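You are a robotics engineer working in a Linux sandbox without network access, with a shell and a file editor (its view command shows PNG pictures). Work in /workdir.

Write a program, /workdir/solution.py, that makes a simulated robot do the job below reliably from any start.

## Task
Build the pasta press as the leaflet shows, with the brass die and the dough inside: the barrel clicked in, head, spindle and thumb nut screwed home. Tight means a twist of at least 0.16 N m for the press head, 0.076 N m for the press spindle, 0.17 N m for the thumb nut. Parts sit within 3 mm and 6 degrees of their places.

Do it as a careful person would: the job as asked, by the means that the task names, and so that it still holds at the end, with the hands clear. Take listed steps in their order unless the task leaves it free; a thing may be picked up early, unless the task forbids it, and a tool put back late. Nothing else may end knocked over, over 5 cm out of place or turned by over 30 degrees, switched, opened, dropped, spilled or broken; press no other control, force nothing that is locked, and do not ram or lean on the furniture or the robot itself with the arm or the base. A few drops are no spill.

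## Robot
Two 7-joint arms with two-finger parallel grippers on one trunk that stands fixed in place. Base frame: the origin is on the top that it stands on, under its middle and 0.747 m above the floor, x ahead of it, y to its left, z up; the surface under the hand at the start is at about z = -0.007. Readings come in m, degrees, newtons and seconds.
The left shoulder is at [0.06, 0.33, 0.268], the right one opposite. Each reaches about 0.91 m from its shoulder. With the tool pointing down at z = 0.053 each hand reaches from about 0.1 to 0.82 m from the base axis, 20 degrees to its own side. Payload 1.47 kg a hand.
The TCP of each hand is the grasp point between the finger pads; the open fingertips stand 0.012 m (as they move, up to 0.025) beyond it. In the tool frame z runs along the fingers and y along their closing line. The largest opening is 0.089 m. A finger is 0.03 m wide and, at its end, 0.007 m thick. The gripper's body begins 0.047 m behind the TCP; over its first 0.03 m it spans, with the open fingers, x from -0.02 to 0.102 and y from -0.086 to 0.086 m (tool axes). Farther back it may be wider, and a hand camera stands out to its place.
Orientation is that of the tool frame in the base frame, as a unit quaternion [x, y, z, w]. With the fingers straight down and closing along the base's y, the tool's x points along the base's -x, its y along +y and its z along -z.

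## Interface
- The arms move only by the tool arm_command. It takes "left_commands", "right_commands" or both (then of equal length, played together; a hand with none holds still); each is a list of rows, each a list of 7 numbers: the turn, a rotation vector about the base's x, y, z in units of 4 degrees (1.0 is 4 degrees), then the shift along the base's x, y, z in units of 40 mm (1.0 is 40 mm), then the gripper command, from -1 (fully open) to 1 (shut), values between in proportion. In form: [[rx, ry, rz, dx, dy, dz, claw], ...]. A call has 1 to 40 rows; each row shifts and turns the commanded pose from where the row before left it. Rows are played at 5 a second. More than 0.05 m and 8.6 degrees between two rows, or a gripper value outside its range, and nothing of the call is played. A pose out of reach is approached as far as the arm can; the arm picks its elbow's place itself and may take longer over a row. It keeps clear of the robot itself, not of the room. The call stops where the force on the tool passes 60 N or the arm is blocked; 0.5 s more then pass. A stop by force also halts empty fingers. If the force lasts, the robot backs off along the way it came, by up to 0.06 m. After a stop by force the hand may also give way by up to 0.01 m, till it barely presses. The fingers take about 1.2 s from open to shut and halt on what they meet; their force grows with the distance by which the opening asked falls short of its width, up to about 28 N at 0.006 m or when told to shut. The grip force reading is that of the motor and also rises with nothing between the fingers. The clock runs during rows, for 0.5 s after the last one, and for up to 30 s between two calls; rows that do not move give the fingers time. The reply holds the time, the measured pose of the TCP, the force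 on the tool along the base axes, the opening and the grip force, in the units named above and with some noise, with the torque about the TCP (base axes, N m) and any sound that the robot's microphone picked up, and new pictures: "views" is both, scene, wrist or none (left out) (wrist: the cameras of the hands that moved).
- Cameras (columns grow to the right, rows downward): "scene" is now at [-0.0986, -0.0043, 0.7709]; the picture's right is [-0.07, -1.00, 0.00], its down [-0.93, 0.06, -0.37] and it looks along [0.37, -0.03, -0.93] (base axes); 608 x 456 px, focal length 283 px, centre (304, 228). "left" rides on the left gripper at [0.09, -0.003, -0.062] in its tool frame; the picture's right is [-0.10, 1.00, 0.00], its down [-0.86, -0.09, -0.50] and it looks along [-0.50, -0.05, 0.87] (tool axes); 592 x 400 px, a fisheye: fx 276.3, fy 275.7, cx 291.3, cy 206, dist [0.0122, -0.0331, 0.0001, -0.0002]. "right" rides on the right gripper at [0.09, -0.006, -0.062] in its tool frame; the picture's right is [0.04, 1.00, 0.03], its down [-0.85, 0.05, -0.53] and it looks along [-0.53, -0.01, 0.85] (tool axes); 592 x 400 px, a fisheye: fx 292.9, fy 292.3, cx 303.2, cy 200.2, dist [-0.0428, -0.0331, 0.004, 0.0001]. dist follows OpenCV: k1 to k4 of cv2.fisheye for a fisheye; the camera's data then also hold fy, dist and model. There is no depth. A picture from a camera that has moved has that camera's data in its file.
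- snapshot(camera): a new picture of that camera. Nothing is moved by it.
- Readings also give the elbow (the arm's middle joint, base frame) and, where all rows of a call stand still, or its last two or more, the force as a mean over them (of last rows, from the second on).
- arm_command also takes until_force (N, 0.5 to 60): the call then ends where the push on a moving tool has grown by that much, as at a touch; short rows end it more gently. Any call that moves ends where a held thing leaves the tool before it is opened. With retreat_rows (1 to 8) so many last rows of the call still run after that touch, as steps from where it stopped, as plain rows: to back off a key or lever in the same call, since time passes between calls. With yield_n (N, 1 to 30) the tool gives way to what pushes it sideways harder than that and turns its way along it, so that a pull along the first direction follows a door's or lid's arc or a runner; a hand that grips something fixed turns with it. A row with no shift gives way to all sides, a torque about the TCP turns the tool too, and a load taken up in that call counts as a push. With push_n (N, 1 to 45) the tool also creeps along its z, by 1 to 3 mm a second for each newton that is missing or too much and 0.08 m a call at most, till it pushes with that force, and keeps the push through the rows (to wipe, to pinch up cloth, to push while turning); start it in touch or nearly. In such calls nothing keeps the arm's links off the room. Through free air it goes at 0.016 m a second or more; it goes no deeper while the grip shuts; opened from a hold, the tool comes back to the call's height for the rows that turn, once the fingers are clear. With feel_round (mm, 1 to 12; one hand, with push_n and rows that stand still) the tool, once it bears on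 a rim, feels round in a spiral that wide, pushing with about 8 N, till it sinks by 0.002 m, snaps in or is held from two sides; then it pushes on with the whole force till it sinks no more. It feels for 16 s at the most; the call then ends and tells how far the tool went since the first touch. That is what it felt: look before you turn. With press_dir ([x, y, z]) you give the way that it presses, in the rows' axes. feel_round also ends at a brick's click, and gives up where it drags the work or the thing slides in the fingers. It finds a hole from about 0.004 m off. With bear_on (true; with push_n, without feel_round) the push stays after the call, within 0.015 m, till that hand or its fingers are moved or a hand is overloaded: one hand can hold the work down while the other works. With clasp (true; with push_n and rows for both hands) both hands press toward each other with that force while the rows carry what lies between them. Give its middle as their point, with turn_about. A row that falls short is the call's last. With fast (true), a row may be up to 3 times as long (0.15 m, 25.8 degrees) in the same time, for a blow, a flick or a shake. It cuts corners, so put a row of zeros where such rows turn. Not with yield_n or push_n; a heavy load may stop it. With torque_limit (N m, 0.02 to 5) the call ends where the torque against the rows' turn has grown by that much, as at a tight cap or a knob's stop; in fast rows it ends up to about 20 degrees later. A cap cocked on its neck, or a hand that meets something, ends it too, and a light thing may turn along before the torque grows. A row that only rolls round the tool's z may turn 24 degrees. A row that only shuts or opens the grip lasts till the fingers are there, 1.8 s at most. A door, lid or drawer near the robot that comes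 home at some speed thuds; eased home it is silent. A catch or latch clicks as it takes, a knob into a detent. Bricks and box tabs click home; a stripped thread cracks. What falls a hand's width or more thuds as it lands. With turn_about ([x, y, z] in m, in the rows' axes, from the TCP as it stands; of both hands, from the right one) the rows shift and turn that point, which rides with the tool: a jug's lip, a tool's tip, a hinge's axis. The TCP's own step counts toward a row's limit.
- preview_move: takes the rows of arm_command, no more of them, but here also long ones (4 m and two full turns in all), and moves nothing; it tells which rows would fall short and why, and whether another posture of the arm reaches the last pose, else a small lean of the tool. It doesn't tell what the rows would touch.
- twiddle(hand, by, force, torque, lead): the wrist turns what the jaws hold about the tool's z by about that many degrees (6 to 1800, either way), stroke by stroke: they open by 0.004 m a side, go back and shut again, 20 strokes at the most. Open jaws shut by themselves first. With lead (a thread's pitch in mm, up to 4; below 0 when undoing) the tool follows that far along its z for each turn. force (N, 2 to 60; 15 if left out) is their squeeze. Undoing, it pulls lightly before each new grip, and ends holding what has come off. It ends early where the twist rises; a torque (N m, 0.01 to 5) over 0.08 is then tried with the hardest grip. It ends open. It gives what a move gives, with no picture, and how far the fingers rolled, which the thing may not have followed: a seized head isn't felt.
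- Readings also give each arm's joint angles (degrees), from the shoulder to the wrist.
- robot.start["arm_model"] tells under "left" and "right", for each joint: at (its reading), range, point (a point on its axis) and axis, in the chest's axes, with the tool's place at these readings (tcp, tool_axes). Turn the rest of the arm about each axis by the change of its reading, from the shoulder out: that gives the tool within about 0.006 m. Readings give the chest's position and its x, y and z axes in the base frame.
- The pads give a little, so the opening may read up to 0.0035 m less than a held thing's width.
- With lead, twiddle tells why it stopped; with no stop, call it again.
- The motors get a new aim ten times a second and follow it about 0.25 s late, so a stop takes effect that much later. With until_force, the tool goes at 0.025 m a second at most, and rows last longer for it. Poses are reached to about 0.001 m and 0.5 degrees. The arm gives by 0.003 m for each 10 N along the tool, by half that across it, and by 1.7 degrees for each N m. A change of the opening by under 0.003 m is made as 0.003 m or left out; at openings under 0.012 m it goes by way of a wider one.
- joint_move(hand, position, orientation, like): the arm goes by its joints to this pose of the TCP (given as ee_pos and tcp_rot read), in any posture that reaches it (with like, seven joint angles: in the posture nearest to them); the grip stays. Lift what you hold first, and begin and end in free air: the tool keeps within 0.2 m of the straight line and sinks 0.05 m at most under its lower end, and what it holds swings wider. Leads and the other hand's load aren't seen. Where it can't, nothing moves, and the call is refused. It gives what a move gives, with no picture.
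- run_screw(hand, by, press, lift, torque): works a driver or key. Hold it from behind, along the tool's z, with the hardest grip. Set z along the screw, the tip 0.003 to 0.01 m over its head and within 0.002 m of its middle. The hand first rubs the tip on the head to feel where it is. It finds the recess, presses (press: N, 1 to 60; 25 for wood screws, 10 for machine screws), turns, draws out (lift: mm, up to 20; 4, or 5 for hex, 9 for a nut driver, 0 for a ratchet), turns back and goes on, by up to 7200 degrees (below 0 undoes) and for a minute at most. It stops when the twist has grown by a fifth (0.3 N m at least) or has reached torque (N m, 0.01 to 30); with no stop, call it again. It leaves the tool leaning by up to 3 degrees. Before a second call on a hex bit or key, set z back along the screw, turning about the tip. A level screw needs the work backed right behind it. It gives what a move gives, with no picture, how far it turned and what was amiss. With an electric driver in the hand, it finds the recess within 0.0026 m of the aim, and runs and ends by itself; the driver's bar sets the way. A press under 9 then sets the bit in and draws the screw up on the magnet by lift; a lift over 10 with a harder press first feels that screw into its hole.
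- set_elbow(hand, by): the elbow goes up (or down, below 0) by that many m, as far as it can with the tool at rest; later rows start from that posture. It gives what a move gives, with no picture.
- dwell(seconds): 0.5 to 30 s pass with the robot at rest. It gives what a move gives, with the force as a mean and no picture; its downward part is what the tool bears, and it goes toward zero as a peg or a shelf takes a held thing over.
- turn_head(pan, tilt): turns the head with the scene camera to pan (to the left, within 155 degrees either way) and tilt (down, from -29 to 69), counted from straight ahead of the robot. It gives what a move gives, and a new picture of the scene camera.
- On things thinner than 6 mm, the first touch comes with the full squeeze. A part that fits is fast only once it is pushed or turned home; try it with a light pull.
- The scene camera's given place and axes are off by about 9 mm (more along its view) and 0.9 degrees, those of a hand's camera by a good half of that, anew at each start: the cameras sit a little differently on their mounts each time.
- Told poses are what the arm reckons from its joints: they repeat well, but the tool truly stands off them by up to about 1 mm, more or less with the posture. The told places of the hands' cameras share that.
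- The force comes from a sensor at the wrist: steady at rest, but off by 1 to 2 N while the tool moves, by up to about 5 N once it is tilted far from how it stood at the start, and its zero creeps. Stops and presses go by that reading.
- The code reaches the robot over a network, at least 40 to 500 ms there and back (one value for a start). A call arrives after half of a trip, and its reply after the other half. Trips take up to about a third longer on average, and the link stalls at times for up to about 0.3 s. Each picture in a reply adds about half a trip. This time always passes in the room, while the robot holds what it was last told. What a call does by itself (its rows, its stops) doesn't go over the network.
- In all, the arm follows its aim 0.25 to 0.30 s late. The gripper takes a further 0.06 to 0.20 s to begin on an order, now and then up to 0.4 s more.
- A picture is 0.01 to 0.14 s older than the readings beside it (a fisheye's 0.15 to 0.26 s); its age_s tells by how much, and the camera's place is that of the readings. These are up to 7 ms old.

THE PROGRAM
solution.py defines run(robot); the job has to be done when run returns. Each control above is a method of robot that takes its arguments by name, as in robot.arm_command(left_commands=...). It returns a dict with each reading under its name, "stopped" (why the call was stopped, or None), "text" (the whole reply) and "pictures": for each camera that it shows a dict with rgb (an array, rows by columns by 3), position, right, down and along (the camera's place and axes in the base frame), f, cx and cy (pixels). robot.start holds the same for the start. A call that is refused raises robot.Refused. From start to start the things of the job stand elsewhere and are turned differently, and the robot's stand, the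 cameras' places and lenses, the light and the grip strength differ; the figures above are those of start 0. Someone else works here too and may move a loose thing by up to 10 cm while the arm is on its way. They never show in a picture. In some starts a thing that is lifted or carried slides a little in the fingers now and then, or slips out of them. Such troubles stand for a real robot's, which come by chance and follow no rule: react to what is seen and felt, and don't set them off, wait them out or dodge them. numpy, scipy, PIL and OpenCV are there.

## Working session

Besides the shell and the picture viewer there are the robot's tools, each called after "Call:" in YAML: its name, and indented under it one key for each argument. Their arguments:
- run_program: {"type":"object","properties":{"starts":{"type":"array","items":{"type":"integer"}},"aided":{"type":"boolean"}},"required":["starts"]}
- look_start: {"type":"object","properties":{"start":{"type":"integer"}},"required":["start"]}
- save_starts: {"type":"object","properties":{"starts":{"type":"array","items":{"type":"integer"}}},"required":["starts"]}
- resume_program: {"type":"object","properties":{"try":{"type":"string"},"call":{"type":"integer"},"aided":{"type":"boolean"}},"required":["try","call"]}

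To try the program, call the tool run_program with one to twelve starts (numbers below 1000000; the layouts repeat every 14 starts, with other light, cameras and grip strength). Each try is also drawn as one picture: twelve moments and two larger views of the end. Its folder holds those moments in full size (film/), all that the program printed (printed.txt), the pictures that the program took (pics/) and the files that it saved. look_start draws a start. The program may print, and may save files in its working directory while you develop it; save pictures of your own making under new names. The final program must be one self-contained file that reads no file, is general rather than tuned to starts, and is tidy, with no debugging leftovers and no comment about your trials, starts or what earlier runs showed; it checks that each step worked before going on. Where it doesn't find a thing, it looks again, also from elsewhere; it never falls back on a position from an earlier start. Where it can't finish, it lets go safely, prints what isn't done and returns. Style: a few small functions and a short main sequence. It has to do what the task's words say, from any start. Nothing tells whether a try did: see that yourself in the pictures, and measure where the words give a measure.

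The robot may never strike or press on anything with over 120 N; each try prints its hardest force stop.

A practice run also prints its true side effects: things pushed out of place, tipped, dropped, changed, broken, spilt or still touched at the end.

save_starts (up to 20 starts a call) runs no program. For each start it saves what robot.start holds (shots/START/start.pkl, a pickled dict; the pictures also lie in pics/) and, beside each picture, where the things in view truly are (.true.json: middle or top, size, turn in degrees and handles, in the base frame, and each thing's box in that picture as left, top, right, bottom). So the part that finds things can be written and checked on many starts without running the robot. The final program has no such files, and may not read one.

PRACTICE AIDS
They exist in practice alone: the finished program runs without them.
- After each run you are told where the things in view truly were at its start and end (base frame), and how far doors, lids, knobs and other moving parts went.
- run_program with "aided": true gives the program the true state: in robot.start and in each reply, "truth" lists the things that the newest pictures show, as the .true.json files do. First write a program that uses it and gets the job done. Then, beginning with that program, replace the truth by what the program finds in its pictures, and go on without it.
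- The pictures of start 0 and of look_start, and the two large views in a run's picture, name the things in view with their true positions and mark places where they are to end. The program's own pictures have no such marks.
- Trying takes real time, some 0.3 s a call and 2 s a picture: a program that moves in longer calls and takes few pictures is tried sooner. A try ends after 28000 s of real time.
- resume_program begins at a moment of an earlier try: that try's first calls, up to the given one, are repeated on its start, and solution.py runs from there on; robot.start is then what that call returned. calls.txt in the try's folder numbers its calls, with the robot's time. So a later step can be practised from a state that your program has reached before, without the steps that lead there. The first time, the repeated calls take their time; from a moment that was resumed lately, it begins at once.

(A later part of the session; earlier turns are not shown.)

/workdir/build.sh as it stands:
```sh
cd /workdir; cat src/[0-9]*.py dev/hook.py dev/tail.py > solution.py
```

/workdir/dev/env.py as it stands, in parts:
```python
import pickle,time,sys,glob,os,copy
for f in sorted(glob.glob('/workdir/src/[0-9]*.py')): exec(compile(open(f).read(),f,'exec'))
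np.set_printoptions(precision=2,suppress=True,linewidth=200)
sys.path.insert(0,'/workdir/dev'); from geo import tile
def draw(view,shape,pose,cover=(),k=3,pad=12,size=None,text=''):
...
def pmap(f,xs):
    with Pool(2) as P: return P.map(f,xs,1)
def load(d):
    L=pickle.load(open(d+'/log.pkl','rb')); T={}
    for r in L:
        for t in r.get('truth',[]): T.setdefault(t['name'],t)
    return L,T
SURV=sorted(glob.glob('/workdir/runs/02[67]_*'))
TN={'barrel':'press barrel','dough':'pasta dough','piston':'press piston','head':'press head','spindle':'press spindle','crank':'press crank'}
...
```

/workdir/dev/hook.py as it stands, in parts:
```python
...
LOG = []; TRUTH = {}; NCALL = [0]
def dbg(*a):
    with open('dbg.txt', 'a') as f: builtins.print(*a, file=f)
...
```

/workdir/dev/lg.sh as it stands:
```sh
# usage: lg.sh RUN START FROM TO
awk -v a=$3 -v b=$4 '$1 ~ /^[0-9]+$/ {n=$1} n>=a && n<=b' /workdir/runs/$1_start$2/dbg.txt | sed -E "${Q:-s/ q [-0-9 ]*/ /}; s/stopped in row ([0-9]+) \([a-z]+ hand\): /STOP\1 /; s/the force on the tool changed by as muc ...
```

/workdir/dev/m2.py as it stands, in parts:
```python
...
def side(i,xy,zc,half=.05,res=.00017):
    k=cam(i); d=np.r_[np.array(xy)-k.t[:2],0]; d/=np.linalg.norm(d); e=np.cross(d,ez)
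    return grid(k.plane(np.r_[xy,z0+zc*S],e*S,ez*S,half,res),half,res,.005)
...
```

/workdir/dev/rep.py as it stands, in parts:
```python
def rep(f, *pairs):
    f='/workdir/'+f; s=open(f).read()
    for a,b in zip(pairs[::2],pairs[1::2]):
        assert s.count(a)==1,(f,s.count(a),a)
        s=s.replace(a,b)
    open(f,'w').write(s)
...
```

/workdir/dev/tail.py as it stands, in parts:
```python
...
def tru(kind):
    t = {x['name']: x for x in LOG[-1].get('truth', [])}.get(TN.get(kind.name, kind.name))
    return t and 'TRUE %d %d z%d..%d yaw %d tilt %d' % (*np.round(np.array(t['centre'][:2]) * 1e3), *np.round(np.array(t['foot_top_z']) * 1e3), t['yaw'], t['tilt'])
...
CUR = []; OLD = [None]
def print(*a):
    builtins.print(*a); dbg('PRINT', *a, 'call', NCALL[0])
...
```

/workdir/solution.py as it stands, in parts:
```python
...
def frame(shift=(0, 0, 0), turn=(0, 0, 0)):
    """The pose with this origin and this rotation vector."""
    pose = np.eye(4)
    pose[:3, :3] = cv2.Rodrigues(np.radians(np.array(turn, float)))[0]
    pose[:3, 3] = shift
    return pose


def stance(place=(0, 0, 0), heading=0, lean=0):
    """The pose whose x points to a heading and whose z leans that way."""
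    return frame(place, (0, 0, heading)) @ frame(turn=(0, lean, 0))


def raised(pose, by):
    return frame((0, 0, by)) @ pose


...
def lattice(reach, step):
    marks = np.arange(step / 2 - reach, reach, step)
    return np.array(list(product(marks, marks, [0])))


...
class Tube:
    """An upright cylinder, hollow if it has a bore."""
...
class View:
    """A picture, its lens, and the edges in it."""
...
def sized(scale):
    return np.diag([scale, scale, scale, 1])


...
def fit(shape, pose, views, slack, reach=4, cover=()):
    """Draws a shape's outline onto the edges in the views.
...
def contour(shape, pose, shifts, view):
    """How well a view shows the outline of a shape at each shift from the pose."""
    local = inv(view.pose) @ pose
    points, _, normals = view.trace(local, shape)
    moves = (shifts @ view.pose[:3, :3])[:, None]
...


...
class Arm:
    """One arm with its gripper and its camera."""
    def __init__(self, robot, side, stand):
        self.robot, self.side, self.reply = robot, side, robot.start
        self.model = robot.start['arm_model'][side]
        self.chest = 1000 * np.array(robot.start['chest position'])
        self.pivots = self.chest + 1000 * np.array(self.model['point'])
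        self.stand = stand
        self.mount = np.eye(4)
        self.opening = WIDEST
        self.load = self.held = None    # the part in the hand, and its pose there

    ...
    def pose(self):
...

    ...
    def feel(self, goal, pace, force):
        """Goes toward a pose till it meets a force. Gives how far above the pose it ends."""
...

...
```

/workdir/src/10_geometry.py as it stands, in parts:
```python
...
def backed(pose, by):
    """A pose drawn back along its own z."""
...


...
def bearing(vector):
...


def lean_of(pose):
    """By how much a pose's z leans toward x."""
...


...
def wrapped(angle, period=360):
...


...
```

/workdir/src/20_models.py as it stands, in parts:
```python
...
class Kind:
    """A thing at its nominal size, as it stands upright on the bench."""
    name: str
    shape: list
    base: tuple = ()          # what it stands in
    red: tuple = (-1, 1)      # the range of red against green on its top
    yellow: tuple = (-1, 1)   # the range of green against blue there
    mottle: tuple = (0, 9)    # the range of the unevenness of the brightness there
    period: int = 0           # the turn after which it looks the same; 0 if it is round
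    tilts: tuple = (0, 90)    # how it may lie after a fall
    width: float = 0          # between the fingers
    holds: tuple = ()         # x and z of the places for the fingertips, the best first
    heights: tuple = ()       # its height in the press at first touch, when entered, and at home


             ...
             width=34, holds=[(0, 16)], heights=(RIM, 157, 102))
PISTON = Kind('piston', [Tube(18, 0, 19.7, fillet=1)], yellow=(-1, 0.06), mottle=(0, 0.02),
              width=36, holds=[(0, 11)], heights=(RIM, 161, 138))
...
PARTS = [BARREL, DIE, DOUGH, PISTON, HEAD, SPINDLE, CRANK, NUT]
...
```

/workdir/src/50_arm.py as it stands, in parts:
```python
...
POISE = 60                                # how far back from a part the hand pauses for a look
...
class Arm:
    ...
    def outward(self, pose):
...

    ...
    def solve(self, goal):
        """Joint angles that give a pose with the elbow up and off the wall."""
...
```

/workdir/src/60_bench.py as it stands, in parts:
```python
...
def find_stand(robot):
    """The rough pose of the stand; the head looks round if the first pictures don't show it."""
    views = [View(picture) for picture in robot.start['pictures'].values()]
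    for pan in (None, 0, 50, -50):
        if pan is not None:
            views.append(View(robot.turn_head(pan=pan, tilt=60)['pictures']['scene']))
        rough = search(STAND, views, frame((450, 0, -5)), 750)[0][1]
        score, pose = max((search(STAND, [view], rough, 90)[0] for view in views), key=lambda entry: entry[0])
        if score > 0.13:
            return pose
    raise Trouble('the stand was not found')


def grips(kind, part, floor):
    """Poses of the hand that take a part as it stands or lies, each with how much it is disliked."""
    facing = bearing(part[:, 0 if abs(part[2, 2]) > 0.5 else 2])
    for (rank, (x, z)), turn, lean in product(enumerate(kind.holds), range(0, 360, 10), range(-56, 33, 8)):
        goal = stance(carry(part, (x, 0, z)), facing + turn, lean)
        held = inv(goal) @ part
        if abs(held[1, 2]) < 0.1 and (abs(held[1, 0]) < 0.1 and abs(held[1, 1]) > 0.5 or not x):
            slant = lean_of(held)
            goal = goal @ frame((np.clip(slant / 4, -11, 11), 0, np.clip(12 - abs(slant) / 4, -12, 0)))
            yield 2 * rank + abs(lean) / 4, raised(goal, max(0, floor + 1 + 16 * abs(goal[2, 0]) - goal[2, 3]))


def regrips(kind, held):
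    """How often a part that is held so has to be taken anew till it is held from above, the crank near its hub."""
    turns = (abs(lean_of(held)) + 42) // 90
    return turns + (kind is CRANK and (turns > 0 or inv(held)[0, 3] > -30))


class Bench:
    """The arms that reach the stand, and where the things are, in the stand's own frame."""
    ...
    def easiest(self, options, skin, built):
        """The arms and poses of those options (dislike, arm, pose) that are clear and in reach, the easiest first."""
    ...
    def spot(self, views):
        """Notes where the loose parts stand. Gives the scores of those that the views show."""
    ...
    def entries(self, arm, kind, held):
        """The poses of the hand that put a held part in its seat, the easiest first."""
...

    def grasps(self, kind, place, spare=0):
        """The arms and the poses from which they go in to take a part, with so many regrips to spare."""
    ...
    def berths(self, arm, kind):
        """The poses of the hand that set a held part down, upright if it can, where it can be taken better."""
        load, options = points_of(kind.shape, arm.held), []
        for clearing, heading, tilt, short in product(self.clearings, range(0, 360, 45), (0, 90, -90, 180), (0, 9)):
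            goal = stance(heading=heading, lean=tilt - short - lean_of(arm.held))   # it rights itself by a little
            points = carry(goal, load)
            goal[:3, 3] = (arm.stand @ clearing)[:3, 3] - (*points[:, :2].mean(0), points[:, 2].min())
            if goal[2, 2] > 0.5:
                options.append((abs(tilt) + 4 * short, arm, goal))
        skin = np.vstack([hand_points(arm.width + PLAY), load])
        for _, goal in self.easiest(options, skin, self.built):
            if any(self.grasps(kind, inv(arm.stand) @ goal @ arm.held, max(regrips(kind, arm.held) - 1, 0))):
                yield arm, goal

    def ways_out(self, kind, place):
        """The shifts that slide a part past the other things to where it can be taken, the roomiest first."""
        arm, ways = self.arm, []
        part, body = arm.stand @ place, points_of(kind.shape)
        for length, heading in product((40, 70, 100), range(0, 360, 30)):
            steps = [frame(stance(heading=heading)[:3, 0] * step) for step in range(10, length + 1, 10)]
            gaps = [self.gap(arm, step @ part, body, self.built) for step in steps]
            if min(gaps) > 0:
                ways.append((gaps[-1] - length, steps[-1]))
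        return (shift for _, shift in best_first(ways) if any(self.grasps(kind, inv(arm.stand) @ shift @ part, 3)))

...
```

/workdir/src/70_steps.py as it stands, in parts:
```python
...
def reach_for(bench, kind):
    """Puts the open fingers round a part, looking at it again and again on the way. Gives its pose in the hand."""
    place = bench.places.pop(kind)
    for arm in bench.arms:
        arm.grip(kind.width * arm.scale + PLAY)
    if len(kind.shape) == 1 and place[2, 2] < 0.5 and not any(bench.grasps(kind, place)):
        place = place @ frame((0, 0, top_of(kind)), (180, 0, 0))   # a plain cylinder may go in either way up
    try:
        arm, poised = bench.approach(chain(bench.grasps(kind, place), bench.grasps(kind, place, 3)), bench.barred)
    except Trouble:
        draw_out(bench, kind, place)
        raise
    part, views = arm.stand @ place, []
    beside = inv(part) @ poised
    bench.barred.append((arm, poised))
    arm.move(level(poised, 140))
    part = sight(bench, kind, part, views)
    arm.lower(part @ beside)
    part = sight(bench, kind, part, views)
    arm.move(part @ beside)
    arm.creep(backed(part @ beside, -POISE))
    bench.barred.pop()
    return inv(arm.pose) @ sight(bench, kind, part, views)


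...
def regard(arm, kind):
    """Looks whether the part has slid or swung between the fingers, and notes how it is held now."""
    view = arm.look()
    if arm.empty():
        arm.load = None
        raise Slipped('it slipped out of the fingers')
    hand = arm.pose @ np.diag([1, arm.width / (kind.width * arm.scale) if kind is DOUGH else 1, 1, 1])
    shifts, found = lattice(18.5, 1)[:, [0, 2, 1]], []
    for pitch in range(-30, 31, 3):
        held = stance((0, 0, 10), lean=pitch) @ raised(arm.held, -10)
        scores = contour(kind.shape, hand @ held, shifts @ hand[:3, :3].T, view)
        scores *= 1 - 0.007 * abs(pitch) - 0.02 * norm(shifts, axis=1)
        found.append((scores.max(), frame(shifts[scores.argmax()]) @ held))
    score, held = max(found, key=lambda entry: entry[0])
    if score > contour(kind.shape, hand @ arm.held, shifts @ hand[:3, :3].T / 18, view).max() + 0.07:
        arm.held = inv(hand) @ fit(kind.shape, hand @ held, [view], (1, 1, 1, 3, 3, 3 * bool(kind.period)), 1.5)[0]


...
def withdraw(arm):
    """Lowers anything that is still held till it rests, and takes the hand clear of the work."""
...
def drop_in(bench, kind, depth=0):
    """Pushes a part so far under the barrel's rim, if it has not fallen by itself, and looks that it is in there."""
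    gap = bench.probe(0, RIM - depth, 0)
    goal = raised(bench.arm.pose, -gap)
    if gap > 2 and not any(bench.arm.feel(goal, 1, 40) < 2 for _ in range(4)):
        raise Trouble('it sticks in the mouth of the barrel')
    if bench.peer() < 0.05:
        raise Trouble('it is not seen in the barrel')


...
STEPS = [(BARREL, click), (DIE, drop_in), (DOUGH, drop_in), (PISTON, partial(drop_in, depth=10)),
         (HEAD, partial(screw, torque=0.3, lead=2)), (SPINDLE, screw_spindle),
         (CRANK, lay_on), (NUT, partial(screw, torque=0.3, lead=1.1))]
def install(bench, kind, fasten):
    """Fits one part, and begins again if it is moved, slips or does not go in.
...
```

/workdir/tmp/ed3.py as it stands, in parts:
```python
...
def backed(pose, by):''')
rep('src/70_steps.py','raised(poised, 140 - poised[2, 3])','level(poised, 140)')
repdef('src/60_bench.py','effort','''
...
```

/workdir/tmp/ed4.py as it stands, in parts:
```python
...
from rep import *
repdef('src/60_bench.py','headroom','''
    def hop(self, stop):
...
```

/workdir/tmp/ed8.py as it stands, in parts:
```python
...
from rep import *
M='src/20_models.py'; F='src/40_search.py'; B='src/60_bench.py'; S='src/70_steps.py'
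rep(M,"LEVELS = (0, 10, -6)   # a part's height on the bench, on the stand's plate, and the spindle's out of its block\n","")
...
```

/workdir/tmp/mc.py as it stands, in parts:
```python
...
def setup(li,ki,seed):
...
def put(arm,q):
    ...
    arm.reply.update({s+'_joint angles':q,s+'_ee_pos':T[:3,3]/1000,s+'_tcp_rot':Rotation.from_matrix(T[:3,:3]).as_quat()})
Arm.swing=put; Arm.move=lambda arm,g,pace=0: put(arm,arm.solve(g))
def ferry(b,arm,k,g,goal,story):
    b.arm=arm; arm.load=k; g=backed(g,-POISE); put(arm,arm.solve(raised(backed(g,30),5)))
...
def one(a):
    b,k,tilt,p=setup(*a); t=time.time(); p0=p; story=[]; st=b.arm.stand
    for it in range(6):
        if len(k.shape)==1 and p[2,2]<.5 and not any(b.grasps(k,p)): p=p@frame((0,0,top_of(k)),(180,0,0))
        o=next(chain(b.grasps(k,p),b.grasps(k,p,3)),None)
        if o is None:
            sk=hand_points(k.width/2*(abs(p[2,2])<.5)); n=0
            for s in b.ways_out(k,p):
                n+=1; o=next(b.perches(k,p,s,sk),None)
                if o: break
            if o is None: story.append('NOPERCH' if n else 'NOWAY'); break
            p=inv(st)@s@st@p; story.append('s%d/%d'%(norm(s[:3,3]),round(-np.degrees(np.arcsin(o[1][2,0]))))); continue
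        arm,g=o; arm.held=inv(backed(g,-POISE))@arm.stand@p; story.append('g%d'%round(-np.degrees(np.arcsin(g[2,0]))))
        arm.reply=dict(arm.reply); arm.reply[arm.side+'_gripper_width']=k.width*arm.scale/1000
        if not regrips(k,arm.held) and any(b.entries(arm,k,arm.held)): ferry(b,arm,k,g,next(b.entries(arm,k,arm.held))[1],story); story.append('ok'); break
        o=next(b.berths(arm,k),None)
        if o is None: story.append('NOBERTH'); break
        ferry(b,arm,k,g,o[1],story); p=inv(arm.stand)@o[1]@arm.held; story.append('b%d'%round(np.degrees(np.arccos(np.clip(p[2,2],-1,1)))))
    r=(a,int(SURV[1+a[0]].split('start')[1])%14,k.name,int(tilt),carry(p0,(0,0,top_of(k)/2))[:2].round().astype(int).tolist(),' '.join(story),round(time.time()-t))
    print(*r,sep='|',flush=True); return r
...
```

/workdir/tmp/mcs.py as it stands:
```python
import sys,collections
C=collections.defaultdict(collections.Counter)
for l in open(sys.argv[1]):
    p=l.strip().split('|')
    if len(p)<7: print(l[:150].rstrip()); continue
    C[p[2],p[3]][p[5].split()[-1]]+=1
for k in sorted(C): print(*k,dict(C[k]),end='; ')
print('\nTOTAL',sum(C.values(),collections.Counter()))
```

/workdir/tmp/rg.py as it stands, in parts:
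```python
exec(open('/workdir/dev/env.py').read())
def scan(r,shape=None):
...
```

```bash
cd /workdir && grep -l "pickle.load\|open('/workdir" dev/*.py; cat dev/topple2.py; ls runs | sed 's/_start.*//' | uniq -c | tr '\n' ' '; grep -E "^DONE|PRINT" runs/045_start2002/dbg.txt | cut -c1-150
```

```text
dev/ba.py
dev/env.py
dev/m1.py

_install = install
def install(bench, kind, fasten):
    global grips
    pick = int(abs(bench.arm.robot.start['left_ee_pos'][0]) * 1e4) % 2
    if kind in ([BARREL, PISTON, NUT, HEAD], [DOUGH, SPINDLE, CRANK, DIE])[pick]:
        CUR.append(kind); old = grips
        try:
            grips = lambda k, p, f: [(0, g) for d, g in old(k, p, f) if 0.6 < g[2, 2] < 0.86]
            fetch(bench, kind); grips = old
            arm = bench.arm; load = points_of(kind.shape, arm.held); options = []
            for clearing, heading, tilt in product(bench.clearings, range(0, 360, 45), (86, -86)):
                goal = stance(heading=heading, lean=tilt - lean_of(arm.held))
                points = carry(goal, load)
                goal[:3, 3] = (arm.stand @ clearing)[:3, 3] - (*points[:, :2].mean(0), points[:, 2].min())
                if goal[2, 2] > 0.5: options.append((np.random.uniform(0, 8), arm, goal))
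            _, goal = bench.approach(bench.easiest(options, np.vstack([hand_points(arm.width + PLAY), load]), bench.built))
            arm.lower(raised(goal, 10)); arm.feel(raised(goal, -8), 1, 3); arm.let_go()
            dbg('PRINT toppled', kind.name, fmt(goal @ arm.held), NCALL[0])
            if bench.inspect(kind, inv(arm.stand) @ goal @ arm.held): draw_out(bench, kind, bench.places.pop(kind))
        except (Trouble, Slipped) as e:
            dbg('PRINT topple failed', kind.name, e); grips = old
            with suppress(Trouble, Slipped): free_hand(bench)
        grips = old
    _install(bench, kind, fasten)
      1 002       1 003       1 004       1 006       1 007       1 008       1 009       1 010       1 011       1 012       1 013       1 014       1 015       1 016       1 017       1 018       1 019       1 020       1 021       1 025       3 026      12 027      12 028       1 029      12 030      12 031       6 032      12 033       1 034      12 035       4 036       2 037       1 038       3 039       3 040       3 041      12 042       1 043      12 044      12 045      12 046 DONE barrel (204.8 -31.3 80.8 h88.6 t0.0) TRUE 205 -31 z81..171 yaw -91 tilt 0
DONE brass die (204.9 -31.1 85.0 h88.6 t0.0) TRUE 205 -31 z85..102 yaw -124 tilt 0
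PRINT dough: it is not where it was call 255
DONE dough (204.9 -31.1 102.0 h88.6 t0.0) TRUE 207 -31 z102..138 yaw -92 tilt 0
DONE piston (204.9 -31.1 140.1 h88.6 t0.0) TRUE 205 -32 z139..161 yaw -92 tilt 0
DONE head (204.8 -31.3 156.0 h88.6 t0.0) TRUE 205 -32 z189..220 yaw -106 tilt 1
DONE spindle (205.1 -31.1 154.7 h6.9 t0.0) TRUE 205 -31 z160..264 yaw 7 tilt 0
DONE crank (216.3 -109.8 232.5 h-81.5 t6.0) TRUE 211 -74 z227..290 yaw -83 tilt 9
PRINT thumb nut: it slipped out of the fingers call 593
PRINT thumb nut: the fingers did not take it call 684
PRINT thumb nut: the fingers did not take it call 773
PRINT Stopped, as the thumb nut could not be fitted. Not fitted: thumb nut call 775
```

```bash
cd /workdir && cat > /tmp/ed2.py <<'EOF'
import sys; sys.path.insert(0,'/workdir/dev')
from rep import *
rep('src/20_models.py',
'''    base: tuple = ()          # what it stands in
''','''    base: tuple = ()          # what it stands in
    marks: tuple = ()         # edges that show only from close by
''',
'''PISTON = Kind('piston', [Tube(18, 0, 19.7, fillet=1)], yellow''','''PISTON = Kind('piston', [Tube(17.8, 0, 19.7)], marks=[Tube(17.8, 0.5, 8)], yellow''')
rep('src/70_steps.py',
'''    shifts, found = lattice(18.5, 1)[:, [0, 2, 1]], []
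''','''    shape, shifts, found = [*kind.shape, *kind.marks], lattice(18.5, 1)[:, [0, 2, 1]], []
''',
'scores = contour(kind.shape, hand @ held','scores = contour(shape, hand @ held',
'if score > contour(kind.shape, hand','if score > contour(shape, hand',
'inv(hand) @ fit(kind.shape, hand','inv(hand) @ fit(shape, hand',
'''    goal = raised(bench.arm.pose, -gap)
    if gap > 2 and not any(bench.arm.feel(goal, 1, 40) < 2 for _ in range(4)):
''','''    goals = [raised(bench.arm.pose, -gap) @ stance(heading=turn) for turn in (0, 60, 60, -60, -60, -60)]
    if gap > 2 and not any(bench.arm.feel(goal, 1, 40) < 2 for goal in goals):
''')
rep('src/60_bench.py',
'''            goal = goal @ frame((np.clip(slant / 4, -11, 11), 0, np.clip(12 - abs(slant) / 4, -12, 0)))
''','''            aside = np.sign(slant) * np.interp(abs(slant), (0, 44, 115, 140), (0, 11, 11, 0))
            goal = goal @ frame((aside, 0, np.interp(abs(slant), (48, 96), (0, -12))))
''',
'''options.append((abs(tilt) + 4 * short, arm, goal))''','''options.append((abs(tilt) + 4 * short + norm((goal - arm.pose)[:2, 3]) / 10, arm, goal))''')
EOF
python3 /tmp/ed2.py && cat > dev/mkresume.py <<'EOF'
# usage: mkresume.py RUNDIR KINDINDEX [fasten]  -> solution.py that goes on from a resumed moment
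exec(open('/workdir/dev/env.py').read())
import base64,zlib,re
d='/workdir/runs/'+sys.argv[1]; ki=int(sys.argv[2])
A=pickle.load(open(d+'/log.pkl','rb')); L=[r for r in A if 'mount' in r]; F=[r for r in L if r['cur'] is None]
sides=list(dict.fromkeys(list(r['pictures'])[0] for r in F)); cal={}
for r in L: cal[list(r['pictures'])[0]]=r['stand'],r['mount']
built={}
for l in open(d+'/dbg.txt'):
    m=re.match(r'DONE (.*) \((\S+) (\S+) (\S+) h(\S+) t(\S+)\)',l)
    if m: built[m[1]]=list(map(float,m.groups()[1:]))
pics=[r['pictures'][sides[-1]] for r in F if sides[-1] in r['pictures']][4:]
nformer=sum('survey' in r['tag'] or i>=len(pics)-6 for i,r in enumerate([r for r in F if sides[-1] in r['pictures']][4:]))
pics=[dict(p,rgb=cv2.imencode('.png',p['rgb'])[1].tobytes()) for p in pics]
blob=base64.b64encode(pickle.dumps((sides,cal,built,pics,A[0]['arm_model']))).decode()
src=''.join(open(f).read() for f in sorted(glob.glob('/workdir/src/[0-9]*.py')))+open('/workdir/dev/hook.py').read()
src+=f'''
import base64
BLOB = "{blob}"
def run(robot):
    sides, cal, built, pics, model = pickle.loads(base64.b64decode(BLOB))
    robot.start = dict(robot.start, arm_model=model)
    b = Bench.__new__(Bench); b.arms = [Arm(robot, s, cal[s][0]) for s in sides]
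    for a in b.arms: a.mount = cal[a.side][1]; a.opening = a.width
    b.places, b.bases, b.built, b.barred, b.yellow = {{}}, {{}}, {{}}, [], 0.2
    views = [View(dict(p, rgb=cv2.imdecode(np.frombuffer(p['rgb'], np.uint8), 1)), b.arms[-1].mount) for p in pics]
    b.arm = b.arms[-1]; b.former = views[-6:]; b.spot(views)
    b.clearings = [(a + c) / 2 for a, c in combinations(b.places.values(), 2)] + [*b.places.values()]
    b.arm = min(b.arms, key=lambda a: a.pose[2, 3])
    for k in PARTS[:{ki}]:
        b.places.pop(k); x, y, z, h, t = built[k.name]; b.built[k] = inv(b.arm.stand) @ stance((x, y, z), h, t) @ sized(b.arm.scale)
    kind, fasten = STEPS[{ki}]; b.places.pop(kind); CUR.append(kind)
    {'fasten(b, kind)' if len(sys.argv)>3 else 'install(b, kind, fasten)'}
    print('fitted')
    withdraw(b.arm)
'''+open('/workdir/dev/tail.py').read().replace("LOG[-1].get('truth', [])","(LOG[-1] if LOG else {}).get('truth', [])")
open('/workdir/solution.py','w').write(src)
EOF
python3 dev/mkresume.py 046_start3011 3 f && ls -la solution.py && sed -n '539,543p' runs/046_start3011/calls.txt | cut -c1-150; export OMP_NUM_THREADS=1; (timeout 3000 python3 tmp/mc.py "[(l,7,s) for l in range(14) for s in range(6)]+[(l,4,s) for l in range(14) for s in range(3)]" > tmp/mc_out.txt 2>&1 &)
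```

```text
-rw-r--r-- 1 agent agent 5836368 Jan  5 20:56 solution.py
539 1226.8 s arm_command
540 1228.5 s arm_command
541 1230.3 s arm_command
542 1230.5 s preview_move
543 1232.7 s arm_command
```

Call:
resume_program:
  try: "046_start3011"
  call: 541
  aided: true

```text
start 3011: the program ran to its end; ended at 1295 s after 17 calls; force stops 1, the hardest at 61 N; side effects: none; picture: runs/047_start3011/film.png
truly, at the start (base frame, m): brass die middle [0.426, 0.126, -0.001], turned 68.0 degrees; pasta dough middle [0.296, 0.342, 0.008], turned 45.0 degrees; press piston middle [0.431, 0.247, 0.001], turned 20.0 degrees; press crank middle [0.71, 0.399, 0.013], turned 25.0 degrees; press barrel middle [0.404, 0.327, 0.032], turned 70.0 degrees; press head middle [0.638, 0.262, 0.005], turned 68.0 degrees; press spindle middle [0.6, 0.458, 0.044], turned 17.0 degrees; thumb nut middle [0.511, 0.496, -0.001], turned 38.0 degrees; pasta press leaflet middle [0.379, 0.604, 0.121], turned 42.0 degrees; spindle block middle [0.6, 0.458, 0.007], turned 17.0 degrees; rack head middle [0.226, -0.149, 0.003], turned 133.0 degrees
truly, at the end (base frame, m): press piston middle [0.501, 0.349, 0.131], turned 114.0 degrees; press crank middle [0.71, 0.399, 0.013], turned 25.0 degrees; press barrel middle [0.501, 0.35, 0.11], turned 43.0 degrees; press head middle [0.638, 0.262, 0.005], turned 68.0 degrees; press spindle middle [0.6, 0.458, 0.044], turned 17.0 degrees; thumb nut middle [0.511, 0.496, -0.001], turned 38.0 degrees; rack head middle [0.226, -0.149, 0.003], turned 133.0 degrees; spindle block middle [0.6, 0.458, 0.007], turned 17.0 degrees; pasta press leaflet middle [0.376, 0.609, 0.121], turned 40.0 degrees; steel die middle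 [0.48, 0.18, -0.001], turned 63.0 degrees
fitted
```

```bash
cd /workdir; W=170 sh dev/lg.sh 047 3011 0 30 | sed 's/stops so far: 1, the hardest at 61 N//' | grep -E "probe|drop_in|PEER"; python3 tmp/mcs.py tmp/mc_out.txt; grep "nut|180" tmp/mc_out.txt | cut -d'|' -f1,2,5,6; python3 dev/mkresume.py 046_start3015 7
```

```text
6 probe/move l t1271 (500.8 350.0 180.2 h2.3 t0.3) F -1.02 0.24 0.59 w0.0 20.1 
7 probe/feel l t1272 (501.0 349.9 165.1 h2.3 t0.3) F -0.9 0.2 1.3 w0.0 20.2  STOP5 force
8 probe/feel l t1274 (500.9 349.9 164.9 h2.3 t0.3) F -1.4 0.0 1.3 w0.0 20.3  STOP3 force
9 drop_in/<genexpr>/feel l t1279 (501.4 349.7 164.7 h2.2 t-0.4) F -2.0 0.1 3.9 w0.0 20.0  STOP22 force
10 drop_in/<genexpr>/feel l t1285 (502.1 350.2 140.5 h62.7 t0.7) F -0.68 1.07 5.22 w0.0 21.7 
PEER piston 0.03
multiprocessing.pool.RemoteTraceback:
"""
Traceback (most recent call last):
  File "/workdir/tmp/mc.py", line 57, in one
    if not regrips(k,arm.held) and any(b.entries(arm,k,arm.held)): ferry(b,arm,k,g,next(b.entries(arm,k,arm.held))[1],story); story.append('ok'); brea
                                                                   ~~~~~^^^^^^^^^^^^^^^^^^^^^^^^^^^^^^^^^^^^^^^^^^^^^^^^^^^^
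  File "/workdir/tmp/mc.py", line 41, in ferry
    b.arm=arm; arm.load=k; g=backed(g,-POISE); put(arm,arm.solve(raised(backed(g,30),5)))
                                                       ~~~~~~~~~^^^^^^^^^^^^^^^^^^^^^^^^
  File "/workdir/src/50_arm.py", line 90, in solve
    raise Trouble('it is out of reach')
Trouble: it is out of reach
"""

The above exception was the direct cause of the following exception:

Traceback (most recent call last):
  File "/workdir/tmp/mc.py", line 64, in <module>
    jobs=eval(sys.argv[1]); pmap(one,jobs)
                            ~~~~^^^^^^^^^^
  File "<string>", line 45, in pmap
Trouble: it is out of reach
head 0 {'ok': 17}; head 180 {'ok': 12}; head 90 {'ok': 12}; thumb nut 0 {'ok': 41}; thumb nut 180 {'ok': 15, 'NOBERTH': 12, 'NOPERCH': 1}; thumb nut 90 {'ok': 11, 'NOPERCH': 3, 'NOBERTH': 1}; 
TOTAL Counter({'ok': 108, 'NOBERTH': 13, 'NOPERCH': 4})
(0, 7, 0)|6|[2, -143]|g-48 b99 g-56 ok
(0, 7, 2)|6|[116, -161]|g-48 b99 g-56 ok
(1, 7, 3)|9|[-12, -116]|g-48 NOBERTH
(2, 7, 1)|2|[-11, -144]|g-48 NOBERTH
(2, 7, 5)|2|[-82, -130]|g-48 NOBERTH
(3, 7, 4)|3|[43, -254]|g-48 NOBERTH
(3, 7, 5)|3|[65, -246]|g-8 b180 g-48 NOBERTH
(4, 7, 2)|4|[-23, -98]|g-48 NOBERTH
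(4, 7, 3)|4|[-45, -113]|g-48 NOBERTH
(4, 7, 5)|4|[-75, -99]|g-48 NOBERTH
(6, 7, 1)|11|[56, -130]|g-48 NOBERTH
(5, 7, 5)|7|[-113, -137]|g-48 NOBERTH
(7, 7, 0)|12|[45, -77]|g-48 b99 g-56 ok
(7, 7, 2)|12|[15, -135]|g-48 b99 g-56 ok
(7, 7, 5)|12|[27, -98]|g-48 b99 g-56 ok
(7, 7, 4)|12|[126, -17]|g-8 b180 g-48 b99 g-56 ok
(8, 7, 2)|13|[-13, -165]|g-48 b99 g-56 ok
(8, 7, 4)|13|[-74, -94]|g-48 b99 g-56 ok
(8, 7, 5)|13|[-90, -166]|g-48 b99 g-56 ok
(9, 7, 4)|0|[68, -196]|g-48 NOBERTH
(10, 7, 2)|8|[-4, -79]|s40/-24 g-48 NOBERTH
(11, 7, 2)|1|[33, -84]|NOPERCH
(11, 7, 4)|1|[19, -101]|s40/0 g0 b180 g-48 b99 g-56 ok
(12, 7, 2)|5|[17, -144]|g-56 b90 g-48 ok
(12, 7, 3)|5|[4, -125]|g-48 b99 g-56 ok
(12, 7, 4)|5|[42, -202]|s100/-32 g-48 b99 g-56 ok
(13, 7, 1)|10|[17, -162]|g8 b180 g-48 b99 g-56 ok
(13, 7, 3)|10|[65, -173]|g-48 b99 g-56 ok
```

```bash
cd /workdir && cat > tmp/nb.py <<'EOF'
exec(open('/workdir/tmp/mc.py').read().split("if __name__")[0])
def diag(a):
    b,k,tilt,p=setup(*a); arm,g=next(b.grasps(k,p,3)); arm.held=inv(backed(g,-POISE))@arm.stand@p
    arm.reply=dict(arm.reply); arm.reply[arm.side+'_gripper_width']=k.width*arm.scale/1000
    og=b.grasps; out=[]
    def spy(kind,place,spare=0):
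        o=list(og(kind,place,3))
        out.append((place[:2,3].round().tolist(),round(bearing(place[:,2])),[(x.side[0],round(-np.degrees(np.arcsin(y[2,0]))),round(wrapped(bearing(y[:,0])-x.outward(y))),round(lean_of(inv(y)@x.stand@place))) for x,y in o][:6])); return iter(())
    b.grasps=spy; list(b.berths(arm,k))
    E={(x.side[0],s):len(list(b.entries(x,k,stance(lean=s)@frame((0,0,-4))@sized(x.scale)))) for x in b.arms for s in (-43,-34,34,43)}
    return a,arm.side,len(out),out[:10],E
for r in pmap(diag,[(1,7,3),(9,7,4)]):
    print(r[:3],r[4]); [print('  ',o) for o in r[3]]
EOF
OMP_NUM_THREADS=1 timeout 570 python3 tmp/nb.py
```

```text
((1, 7, 3), 'right', 38) {('l', -43): 10, ('l', -34): 10, ('l', 34): 9, ('l', 43): 9, ('r', -43): 10, ('r', -34): 10, ('r', 34): 9, ('r', 43): 9}
   ([-24.0, -172.0], -45, [('r', 24, 83, -123), ('r', 32, 80, -131), ('r', -24, -97, 123), ('r', -32, -100, 131), ('r', -32, 99, -67)])
   ([-74.0, -109.0], 0, [('r', 0, -68, 99), ('r', 0, 112, -99), ('r', 8, -66, 91), ('r', -8, 114, -91), ('r', 16, -65, 83), ('r', -16, 115, -83)])
   ([-55.0, -231.0], -180, [('r', 32, -37, -131), ('r', -32, 143, 131), ('r', -40, 145, 139)])
   ([-61.0, -225.0], -90, [('r', 32, 38, -131), ('r', -32, -142, 131)])
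   ([-37.0, -102.0], 0, [('r', -16, -63, 115), ('r', -8, -61, 107), ('r', 8, 119, -107), ('r', 16, 117, -115), ('r', -24, -65, 123), ('r', -32, -67, 131)])
   ([-105.0, -133.0], 0, [('r', -16, 110, -83), ('r', 16, -70, 83), ('r', -24, 112, -75), ('r', -32, 114, -67), ('r', -40, 116, -59), ('r', 24, -68, 75)])
   ([-28.0, -255.0], -180, [('r', 24, -24, -123), ('r', 32, -23, -131), ('r', -32, 157, 131), ('r', -24, 156, 123)])
   ([-37.0, 120.0], -180, [('l', 0, 67, -99), ('l', 0, -113, 99), ('l', 8, 65, -107), ('l', -8, 68, -91), ('l', -8, -115, 107), ('l', 8, -112, 91)])
   ([-15.0, 126.0], 0, [('l', 0, 55, 99), ('l', 0, -125, -99), ('l', 8, 54, 91), ('l', -8, 57, 107), ('l', -8, -126, -91), ('l', 8, -123, -107)])
   ([-32.0, 136.0], -180, [('l', 0, 64, -99), ('l', 0, -116, 99), ('l', 8, 62, -107), ('l', -8, -118, 107), ('l', 16, 61, -115), ('l', -16, -119, 115)])
((9, 7, 4), 'right', 37) {('l', -43): 9, ('l', -34): 10, ('l', 34): 9, ('l', 43): 9, ('r', -43): 10, ('r', -34): 10, ('r', 34): 9, ('r', 43): 9}
   ([-34.0, -163.0], -43, [('r', 32, 78, -131), ('r', -32, -102, 131), ('r', 32, -81, 67), ('r', -32, 99, -67), ('r', -40, 102, -59)])
   ([-30.0, -178.0], -43, [('r', 32, -75, 67), ('r', -32, 105, -67), ('r', -40, 108, -59), ('r', -48, 110, -51)])
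   ([-36.0, -117.0], 137, [('r', -8, -110, -91), ('r', 8, 70, 91), ('r', -16, -112, -83), ('r', 16, 68, 83), ('r', -32, 81, 131), ('r', 32, -99, -131)])
   ([-90.0, -150.0], -88, [('r', 24, 17, -123), ('r', 32, 16, -131), ('r', -24, -163, 123)])
   ([-21.0, -187.0], 137, [('r', -40, 104, 139)])
   ([-5.0, -256.0], 137, [('r', 32, -50, -131), ('r', -32, 130, 131), ('r', -40, 132, 139)])
   ([-26.0, -171.0], 137, [('r', 32, 74, 67), ('r', -32, -106, -67), ('r', -40, 98, 139)])
   ([-10.0, -246.0], -88, [])
   ([51.0, 138.0], 2, [('l', 0, -135, -99), ('l', -8, -136, -91), ('l', 8, -134, -107), ('r', 0, 116, -99), ('l', -8, 46, 107), ('l', -16, 46, 115)])
   ([79.0, 93.0], -43, [])
```

```bash
cd /workdir && cat > /tmp/ed3.py <<'EOF'
import sys; sys.path.insert(0,'/workdir/dev')
from rep import *
rep('src/60_bench.py',
'turns = (abs(lean_of(held)) + 42) // 90','turns = np.searchsorted((47.9, 108, 138), abs(lean_of(held)))',
'''        for _, goal in self.easiest(options, skin, self.built):
            if any(self.grasps(kind, inv(arm.stand) @ goal @ arm.held, max(regrips(kind, arm.held) - 1, 0))):
                yield arm, goal
''','''        for spare in range(max(regrips(kind, arm.held), 1)):
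            for _, goal in self.easiest(options, skin, self.built):
                if any(self.grasps(kind, inv(arm.stand) @ goal @ arm.held, spare)):
                    yield arm, goal
''')
rep('src/70_steps.py','bench.grasps(kind, place, 3)','bench.grasps(kind, place, 4)')
rep('src/60_bench.py','shift @ part, 3)))','shift @ part, 4)))')
rep('tmp/mc.py','b.grasps(k,p,3)','b.grasps(k,p,4)','put(arm,arm.solve(raised(backed(g,30),5)))','put(arm,arm.solve(g))\n    with suppress(Trouble): put(arm,arm.solve(raised(backed(g,30),5)))',
"        o=next(b.berths(arm,k),None)","        put(arm,arm.solve(backed(g,-POISE))); o=next(b.berths(arm,k),None)")
EOF
python3 /tmp/ed3.py; python3 dev/mkresume.py 046_start3015 7; export OMP_NUM_THREADS=1; (timeout 5000 python3 tmp/mc.py "[(l,7,s) for l in range(14) for s in range(6)]+[(l,k,s) for l in range(14) for s in range(3) for k in (0,1,2,3,4,5,6)]" > tmp/mc_out.txt 2>&1 &)
```

```text
(no output)
```

Call:
resume_program:
  try: "046_start3015"
  call: 543
  aided: true

```text
start 3015: the program ran to its end; ended at 2201 s after 257 calls; force stops 0; side effects: none; picture: runs/048_start3015/film.png
truly, at the start (base frame, m): brass die middle [0.465, 0.124, -0.001], turned 56.0 degrees; pasta dough middle [0.229, 0.347, 0.008], turned 25.0 degrees; press piston middle [0.334, 0.263, 0.001], turned 33.0 degrees; press crank middle [0.624, 0.312, 0.014], turned 82.0 degrees; press barrel middle [0.369, 0.428, 0.035], turned 64.0 degrees; press head middle [0.593, 0.473, 0.005], turned 47.0 degrees; press spindle middle [0.556, 0.563, 0.048], turned 40.0 degrees; thumb nut middle [0.64, 0.589, -0.002], turned 52.0 degrees; pasta press leaflet middle [0.294, 0.642, 0.127], turned 47.0 degrees; spindle block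 middle [0.556, 0.563, 0.007], turned 40.0 degrees; rack head middle [0.263, -0.128, 0.003], turned 138.0 degrees
truly, at the end (base frame, m): press crank middle [0.525, 0.415, 0.256], turned 34.0 degrees; press barrel middle [0.492, 0.392, 0.121], turned 48.0 degrees; press head middle [0.492, 0.392, 0.166], turned 160.0 degrees; press spindle middle [0.492, 0.392, 0.207], turned 125.0 degrees; thumb nut middle [0.492, 0.393, 0.253], turned -136.0 degrees; rack head middle [0.263, -0.128, 0.003], turned 138.0 degrees; spindle block middle [0.556, 0.563, 0.007], turned 40.0 degrees; steel die middle [0.486, 0.223, -0.001], turned 68.0 degrees
thumb nut: it has to be set down and taken anew
thumb nut: it has to be set down and taken anew
thumb nut: it has to be set down and taken anew
fitted
```

```bash
cd /workdir; W=170 sh dev/lg.sh 048 3015 0 300 | grep -E "IDENT|held|free_hand/feel|take/grip|PRINT|thud" ; python3 tmp/mcs.py tmp/mc_out.txt; grep -v "ok|" tmp/mc_out.txt | cut -d'|' -f1-6
```

```text
IDENT thumb nut 0.55 (577.1 500.4 7.0 h-42.0 t180.0) TRUE 577 499 z-9..6 yaw -148 tilt 180
   held thumb nut (574.3 503.2 40.8 h-42.0 t-180.0) TRUE 574 503 z24..40 yaw -147 tilt 180
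PRINT thumb nut: it has to be set down and taken anew call 64
71 free_hand/feel l t1588 (617.9 532.4 -5.0 h-44.9 t-8.0) F 0.0 -1.1 1.0 w26.8 28.0 STOP13 force
IDENT thumb nut 0.60 (617.2 534.2 7.0 h-42.0 t180.0) TRUE 617 533 z-9..6 yaw -140 tilt 180
   held thumb nut (614.7 537.1 41.8 h-42.0 t179.9) TRUE 615 537 z25..41 yaw -139 tilt 180
PRINT thumb nut: it has to be set down and taken anew call 114
123 free_hand/feel l t1733 (642.1 591.8 -5.1 h45.0 t-8.3) F -0.1 -1.1 1.3 w26.8 28.3 STOP14 force
IDENT thumb nut 0.61 (641.1 590.7 7.1 h-42.0 t180.0) TRUE 641 590 z-9..6 yaw -52 tilt 180
   held thumb nut (649.3 566.9 30.5 h-41.8 t173.6) TRUE 649 567 z12..28 yaw -52 tilt 180 SLID [ 0.3 -0.5  0.9] [-0.1 -6.4  0.1] call 164
PRINT thumb nut: it has to be set down and taken anew call 164
178 free_hand/feel l t1870 (551.6 245.0 -0.4 h45.3 t31.6) F 0.1 -0.4 -0.7 w26.8 27.6 STOP14 force
IDENT thumb nut 0.60 (551.3 244.3 4.6 h-132.8 t89.6) TRUE 545 238 z-13..22 yaw -44 tilt 90
   held thumb nut (535.7 229.3 29.3 h-92.7 t89.4) TRUE 530 223 z11..47 yaw -46 tilt 90
   held thumb nut (493.5 393.4 278.3 h107.8 t-0.4) TRUE 493 393 z278..294 yaw -98 tilt 1
PRINT fitted call 256
barrel 0 {'ok': 8}; barrel 90 {'ok': 18, 'NOWAY': 2, 'NOPERCH': 1}; brass die 0 {'ok': 19}; brass die 90 {'NOPERCH': 1, 'ok': 9}; crank 0 {'ok': 13}; crank 90 {'ok': 14}; dough 0 {'ok': 11}; dough 90 {'ok': 17, 'NOPERCH': 1}; head 0 {'ok': 12}; head 180 {'ok': 8}; head 90 {'ok': 8}; piston 0 {'ok': 21}; piston 90 {'ok': 7}; spindle 84 {'ok': 25, 'NOPERCH': 2, 'NOWAY': 1}; thumb nut 0 {'ok': 41}; thumb nut 180 {'ok': 25, 'NOBERTH': 2, 'NOPERCH': 1}; thumb nut 90 {'ok': 11, 'NOPERCH': 3, 'NOBERTH': 1}; 
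TOTAL Counter({'ok': 267, 'NOPERCH': 9, 'NOBERTH': 3, 'NOWAY': 3})
(2, 7, 1)|2|thumb nut|180|[-11, -144]|g-48 HIGH b99 g-32 NOBERTH
(2, 7, 2)|2|thumb nut|90|[-37, -176]|NOPERCH
(2, 7, 4)|2|thumb nut|90|[28, -93]|NOPERCH
(5, 7, 0)|7|thumb nut|90|[-19, -86]|s40/8 g0 NOBERTH
(5, 7, 5)|7|thumb nut|180|[-113, -137]|g-48 HIGH b99 g-24 NOBERTH
(11, 7, 2)|1|thumb nut|180|[33, -84]|NOPERCH
(12, 7, 1)|5|thumb nut|90|[63, -211]|NOPERCH
(0, 1, 0)|6|brass die|90|[-78, 104]|NOPERCH
(1, 0, 0)|9|barrel|90|[-62, 17]|NOWAY
(1, 0, 2)|9|barrel|90|[-89, 28]|NOWAY
(3, 5, 2)|3|spindle|84|[-37, -112]|NOPERCH
(4, 0, 0)|4|barrel|90|[-110, 6]|NOPERCH
(7, 2, 2)|12|dough|90|[55, 113]|NOPERCH
(8, 5, 2)|13|spindle|84|[-16, -93]|NOPERCH
(9, 5, 0)|0|spindle|84|[105, -176]|NOWAY
```

```bash
cd /workdir && sh build.sh && python3 - <<'EOF'
import re,glob,collections
T=collections.defaultdict(list);F=collections.defaultdict(list)
for f in sorted(glob.glob('/workdir/runs/04*/dbg.txt')):
    for l in open(f):
        m=re.match(r'IDENT (.*) (\S+) \((\S+) (\S+) .*\) (?:TRUE (\S+) (\S+)|None)',l)
        if m:
            if m[5]: ok=abs(complex(float(m[3])-float(m[5]),float(m[4])-float(m[6])))<65
            elif '046' in f: ok=float(m[2])>.4
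            else: ok=False
            (T if ok else F)[m[1]].append(float(m[2]))
for k in T: print(k,'true',sorted(T[k])[:8],len(T[k]),'false',sorted(F[k])[::-1][:6])
EOF
```

```text
barrel true [0.44, 0.44, 0.44, 0.46, 0.47, 0.47, 0.48, 0.49] 22 false []
brass die true [0.58, 0.62, 0.63, 0.68, 0.69, 0.7, 0.7, 0.74] 12 false [0.7, 0.63, 0.24, 0.23, 0.22, 0.19]
dough true [0.7, 0.75, 0.77, 0.79, 0.79, 0.79, 0.8, 0.8] 22 false []
crank true [0.23, 0.25, 0.26, 0.28, 0.28, 0.28, 0.3, 0.38] 22 false []
thumb nut true [0.55, 0.55, 0.59, 0.59, 0.6, 0.6, 0.61, 0.64] 10 false [0.63]
piston true [0.62, 0.74, 0.75, 0.81, 0.82, 0.84, 0.84, 0.84] 11 false [0.35, 0.33, 0.31, 0.3, 0.3, 0.29]
head true [0.54, 0.55, 0.56, 0.57, 0.58, 0.6, 0.66, 0.68] 12 false []
spindle true [0.42, 0.43, 0.43, 0.46, 0.53, 0.53, 0.59, 0.62] 8 false []
```

```bash
cd /workdir && grep -H "^IDENT crank" runs/04*/dbg.txt | sed 's/runs\///; s/\/dbg.txt:IDENT//' | cut -c1-140
```

```text
042_start1005 crank 0.73 (43.8 -109.3 -5.2 h-140.8 t0.0) TRUE 73 -86 z-5..40 yaw -141 tilt 0
044_start1002 crank 0.64 (55.0 -156.6 -6.1 h-68.9 t0.0) TRUE 41 -121 z-6..41 yaw -69 tilt 0
044_start1005 crank 0.73 (72.1 -103.2 -4.5 h-159.4 t0.0) TRUE 107 -90 z-5..40 yaw -159 tilt 0
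044_start201 crank 0.41 (589.9 348.9 3.3 h77.1 t-87.9) TRUE 561 315 z-11..16 yaw 75 tilt 90
044_start201 crank 0.41 (378.0 226.0 3.4 h137.8 t-90.8) TRUE 392 184 z-11..16 yaw 136 tilt 90
044_start201 crank 0.68 (307.8 329.5 -9.2 h44.1 t0.0) TRUE 280 302 z-9..38 yaw 44 tilt 0
044_start201 crank 0.70 (492.6 100.5 -9.2 h-44.9 t0.0) TRUE 465 127 z-9..38 yaw -45 tilt 0
044_start202 crank 0.23 (123.3 -610.5 -9.1 h-5.8 t0.0) TRUE 104 -604 z-41..40 yaw 177 tilt 158
044_start202 crank 0.28 (145.1 -618.8 3.3 h-4.8 t93.4) TRUE 104 -604 z-41..40 yaw 177 tilt 158
044_start202 crank 0.30 (69.5 -604.4 -9.1 h177.3 t0.0) TRUE 104 -604 z-41..40 yaw 177 tilt 158
044_start202 crank 0.26 (144.9 -618.4 3.3 h-4.8 t92.0) TRUE 104 -604 z-41..40 yaw 177 tilt 158
044_start202 crank 0.28 (69.7 -602.2 -9.1 h175.7 t0.0) TRUE 104 -604 z-41..40 yaw 177 tilt 158
044_start202 crank 0.25 (145.0 -618.7 3.3 h-5.6 t92.3) TRUE 104 -604 z-41..40 yaw 177 tilt 158
044_start202 crank 0.28 (75.3 -604.9 -9.1 h177.7 t0.0) TRUE 104 -604 z-41..40 yaw 177 tilt 158
044_start204 crank 0.38 (175.8 110.1 7.0 h-28.3 t-90.5) TRUE 151 147 z-7..20 yaw -31 tilt 90
044_start204 crank 0.70 (126.7 233.8 -5.5 h43.5 t0.0) TRUE 98 207 z-6..41 yaw 44 tilt 0
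044_start208 crank 0.71 (360.8 286.1 -7.7 h84.5 t0.0) TRUE 357 248 z-8..38 yaw 84 tilt 0
045_start2009 crank 0.72 (54.3 -227.1 -2.1 h-72.5 t0.0) TRUE 42 -190 z-3..45 yaw -73 tilt 0
045_start2010 crank 0.73 (73.1 -154.2 -5.2 h-70.3 t0.0) TRUE 60 -117 z-6..41 yaw -71 tilt 0
045_start2013 crank 0.72 (72.6 -107.4 -4.3 h-150.7 t0.0) TRUE 105 -89 z-5..40 yaw -151 tilt 0
046_start3017 crank 0.72 (119.0 -178.7 -2.8 h-30.4 t0.0) None
046_start3017 crank 0.67 (85.5 -139.3 -2.8 h-29.1 t0.0) None
```

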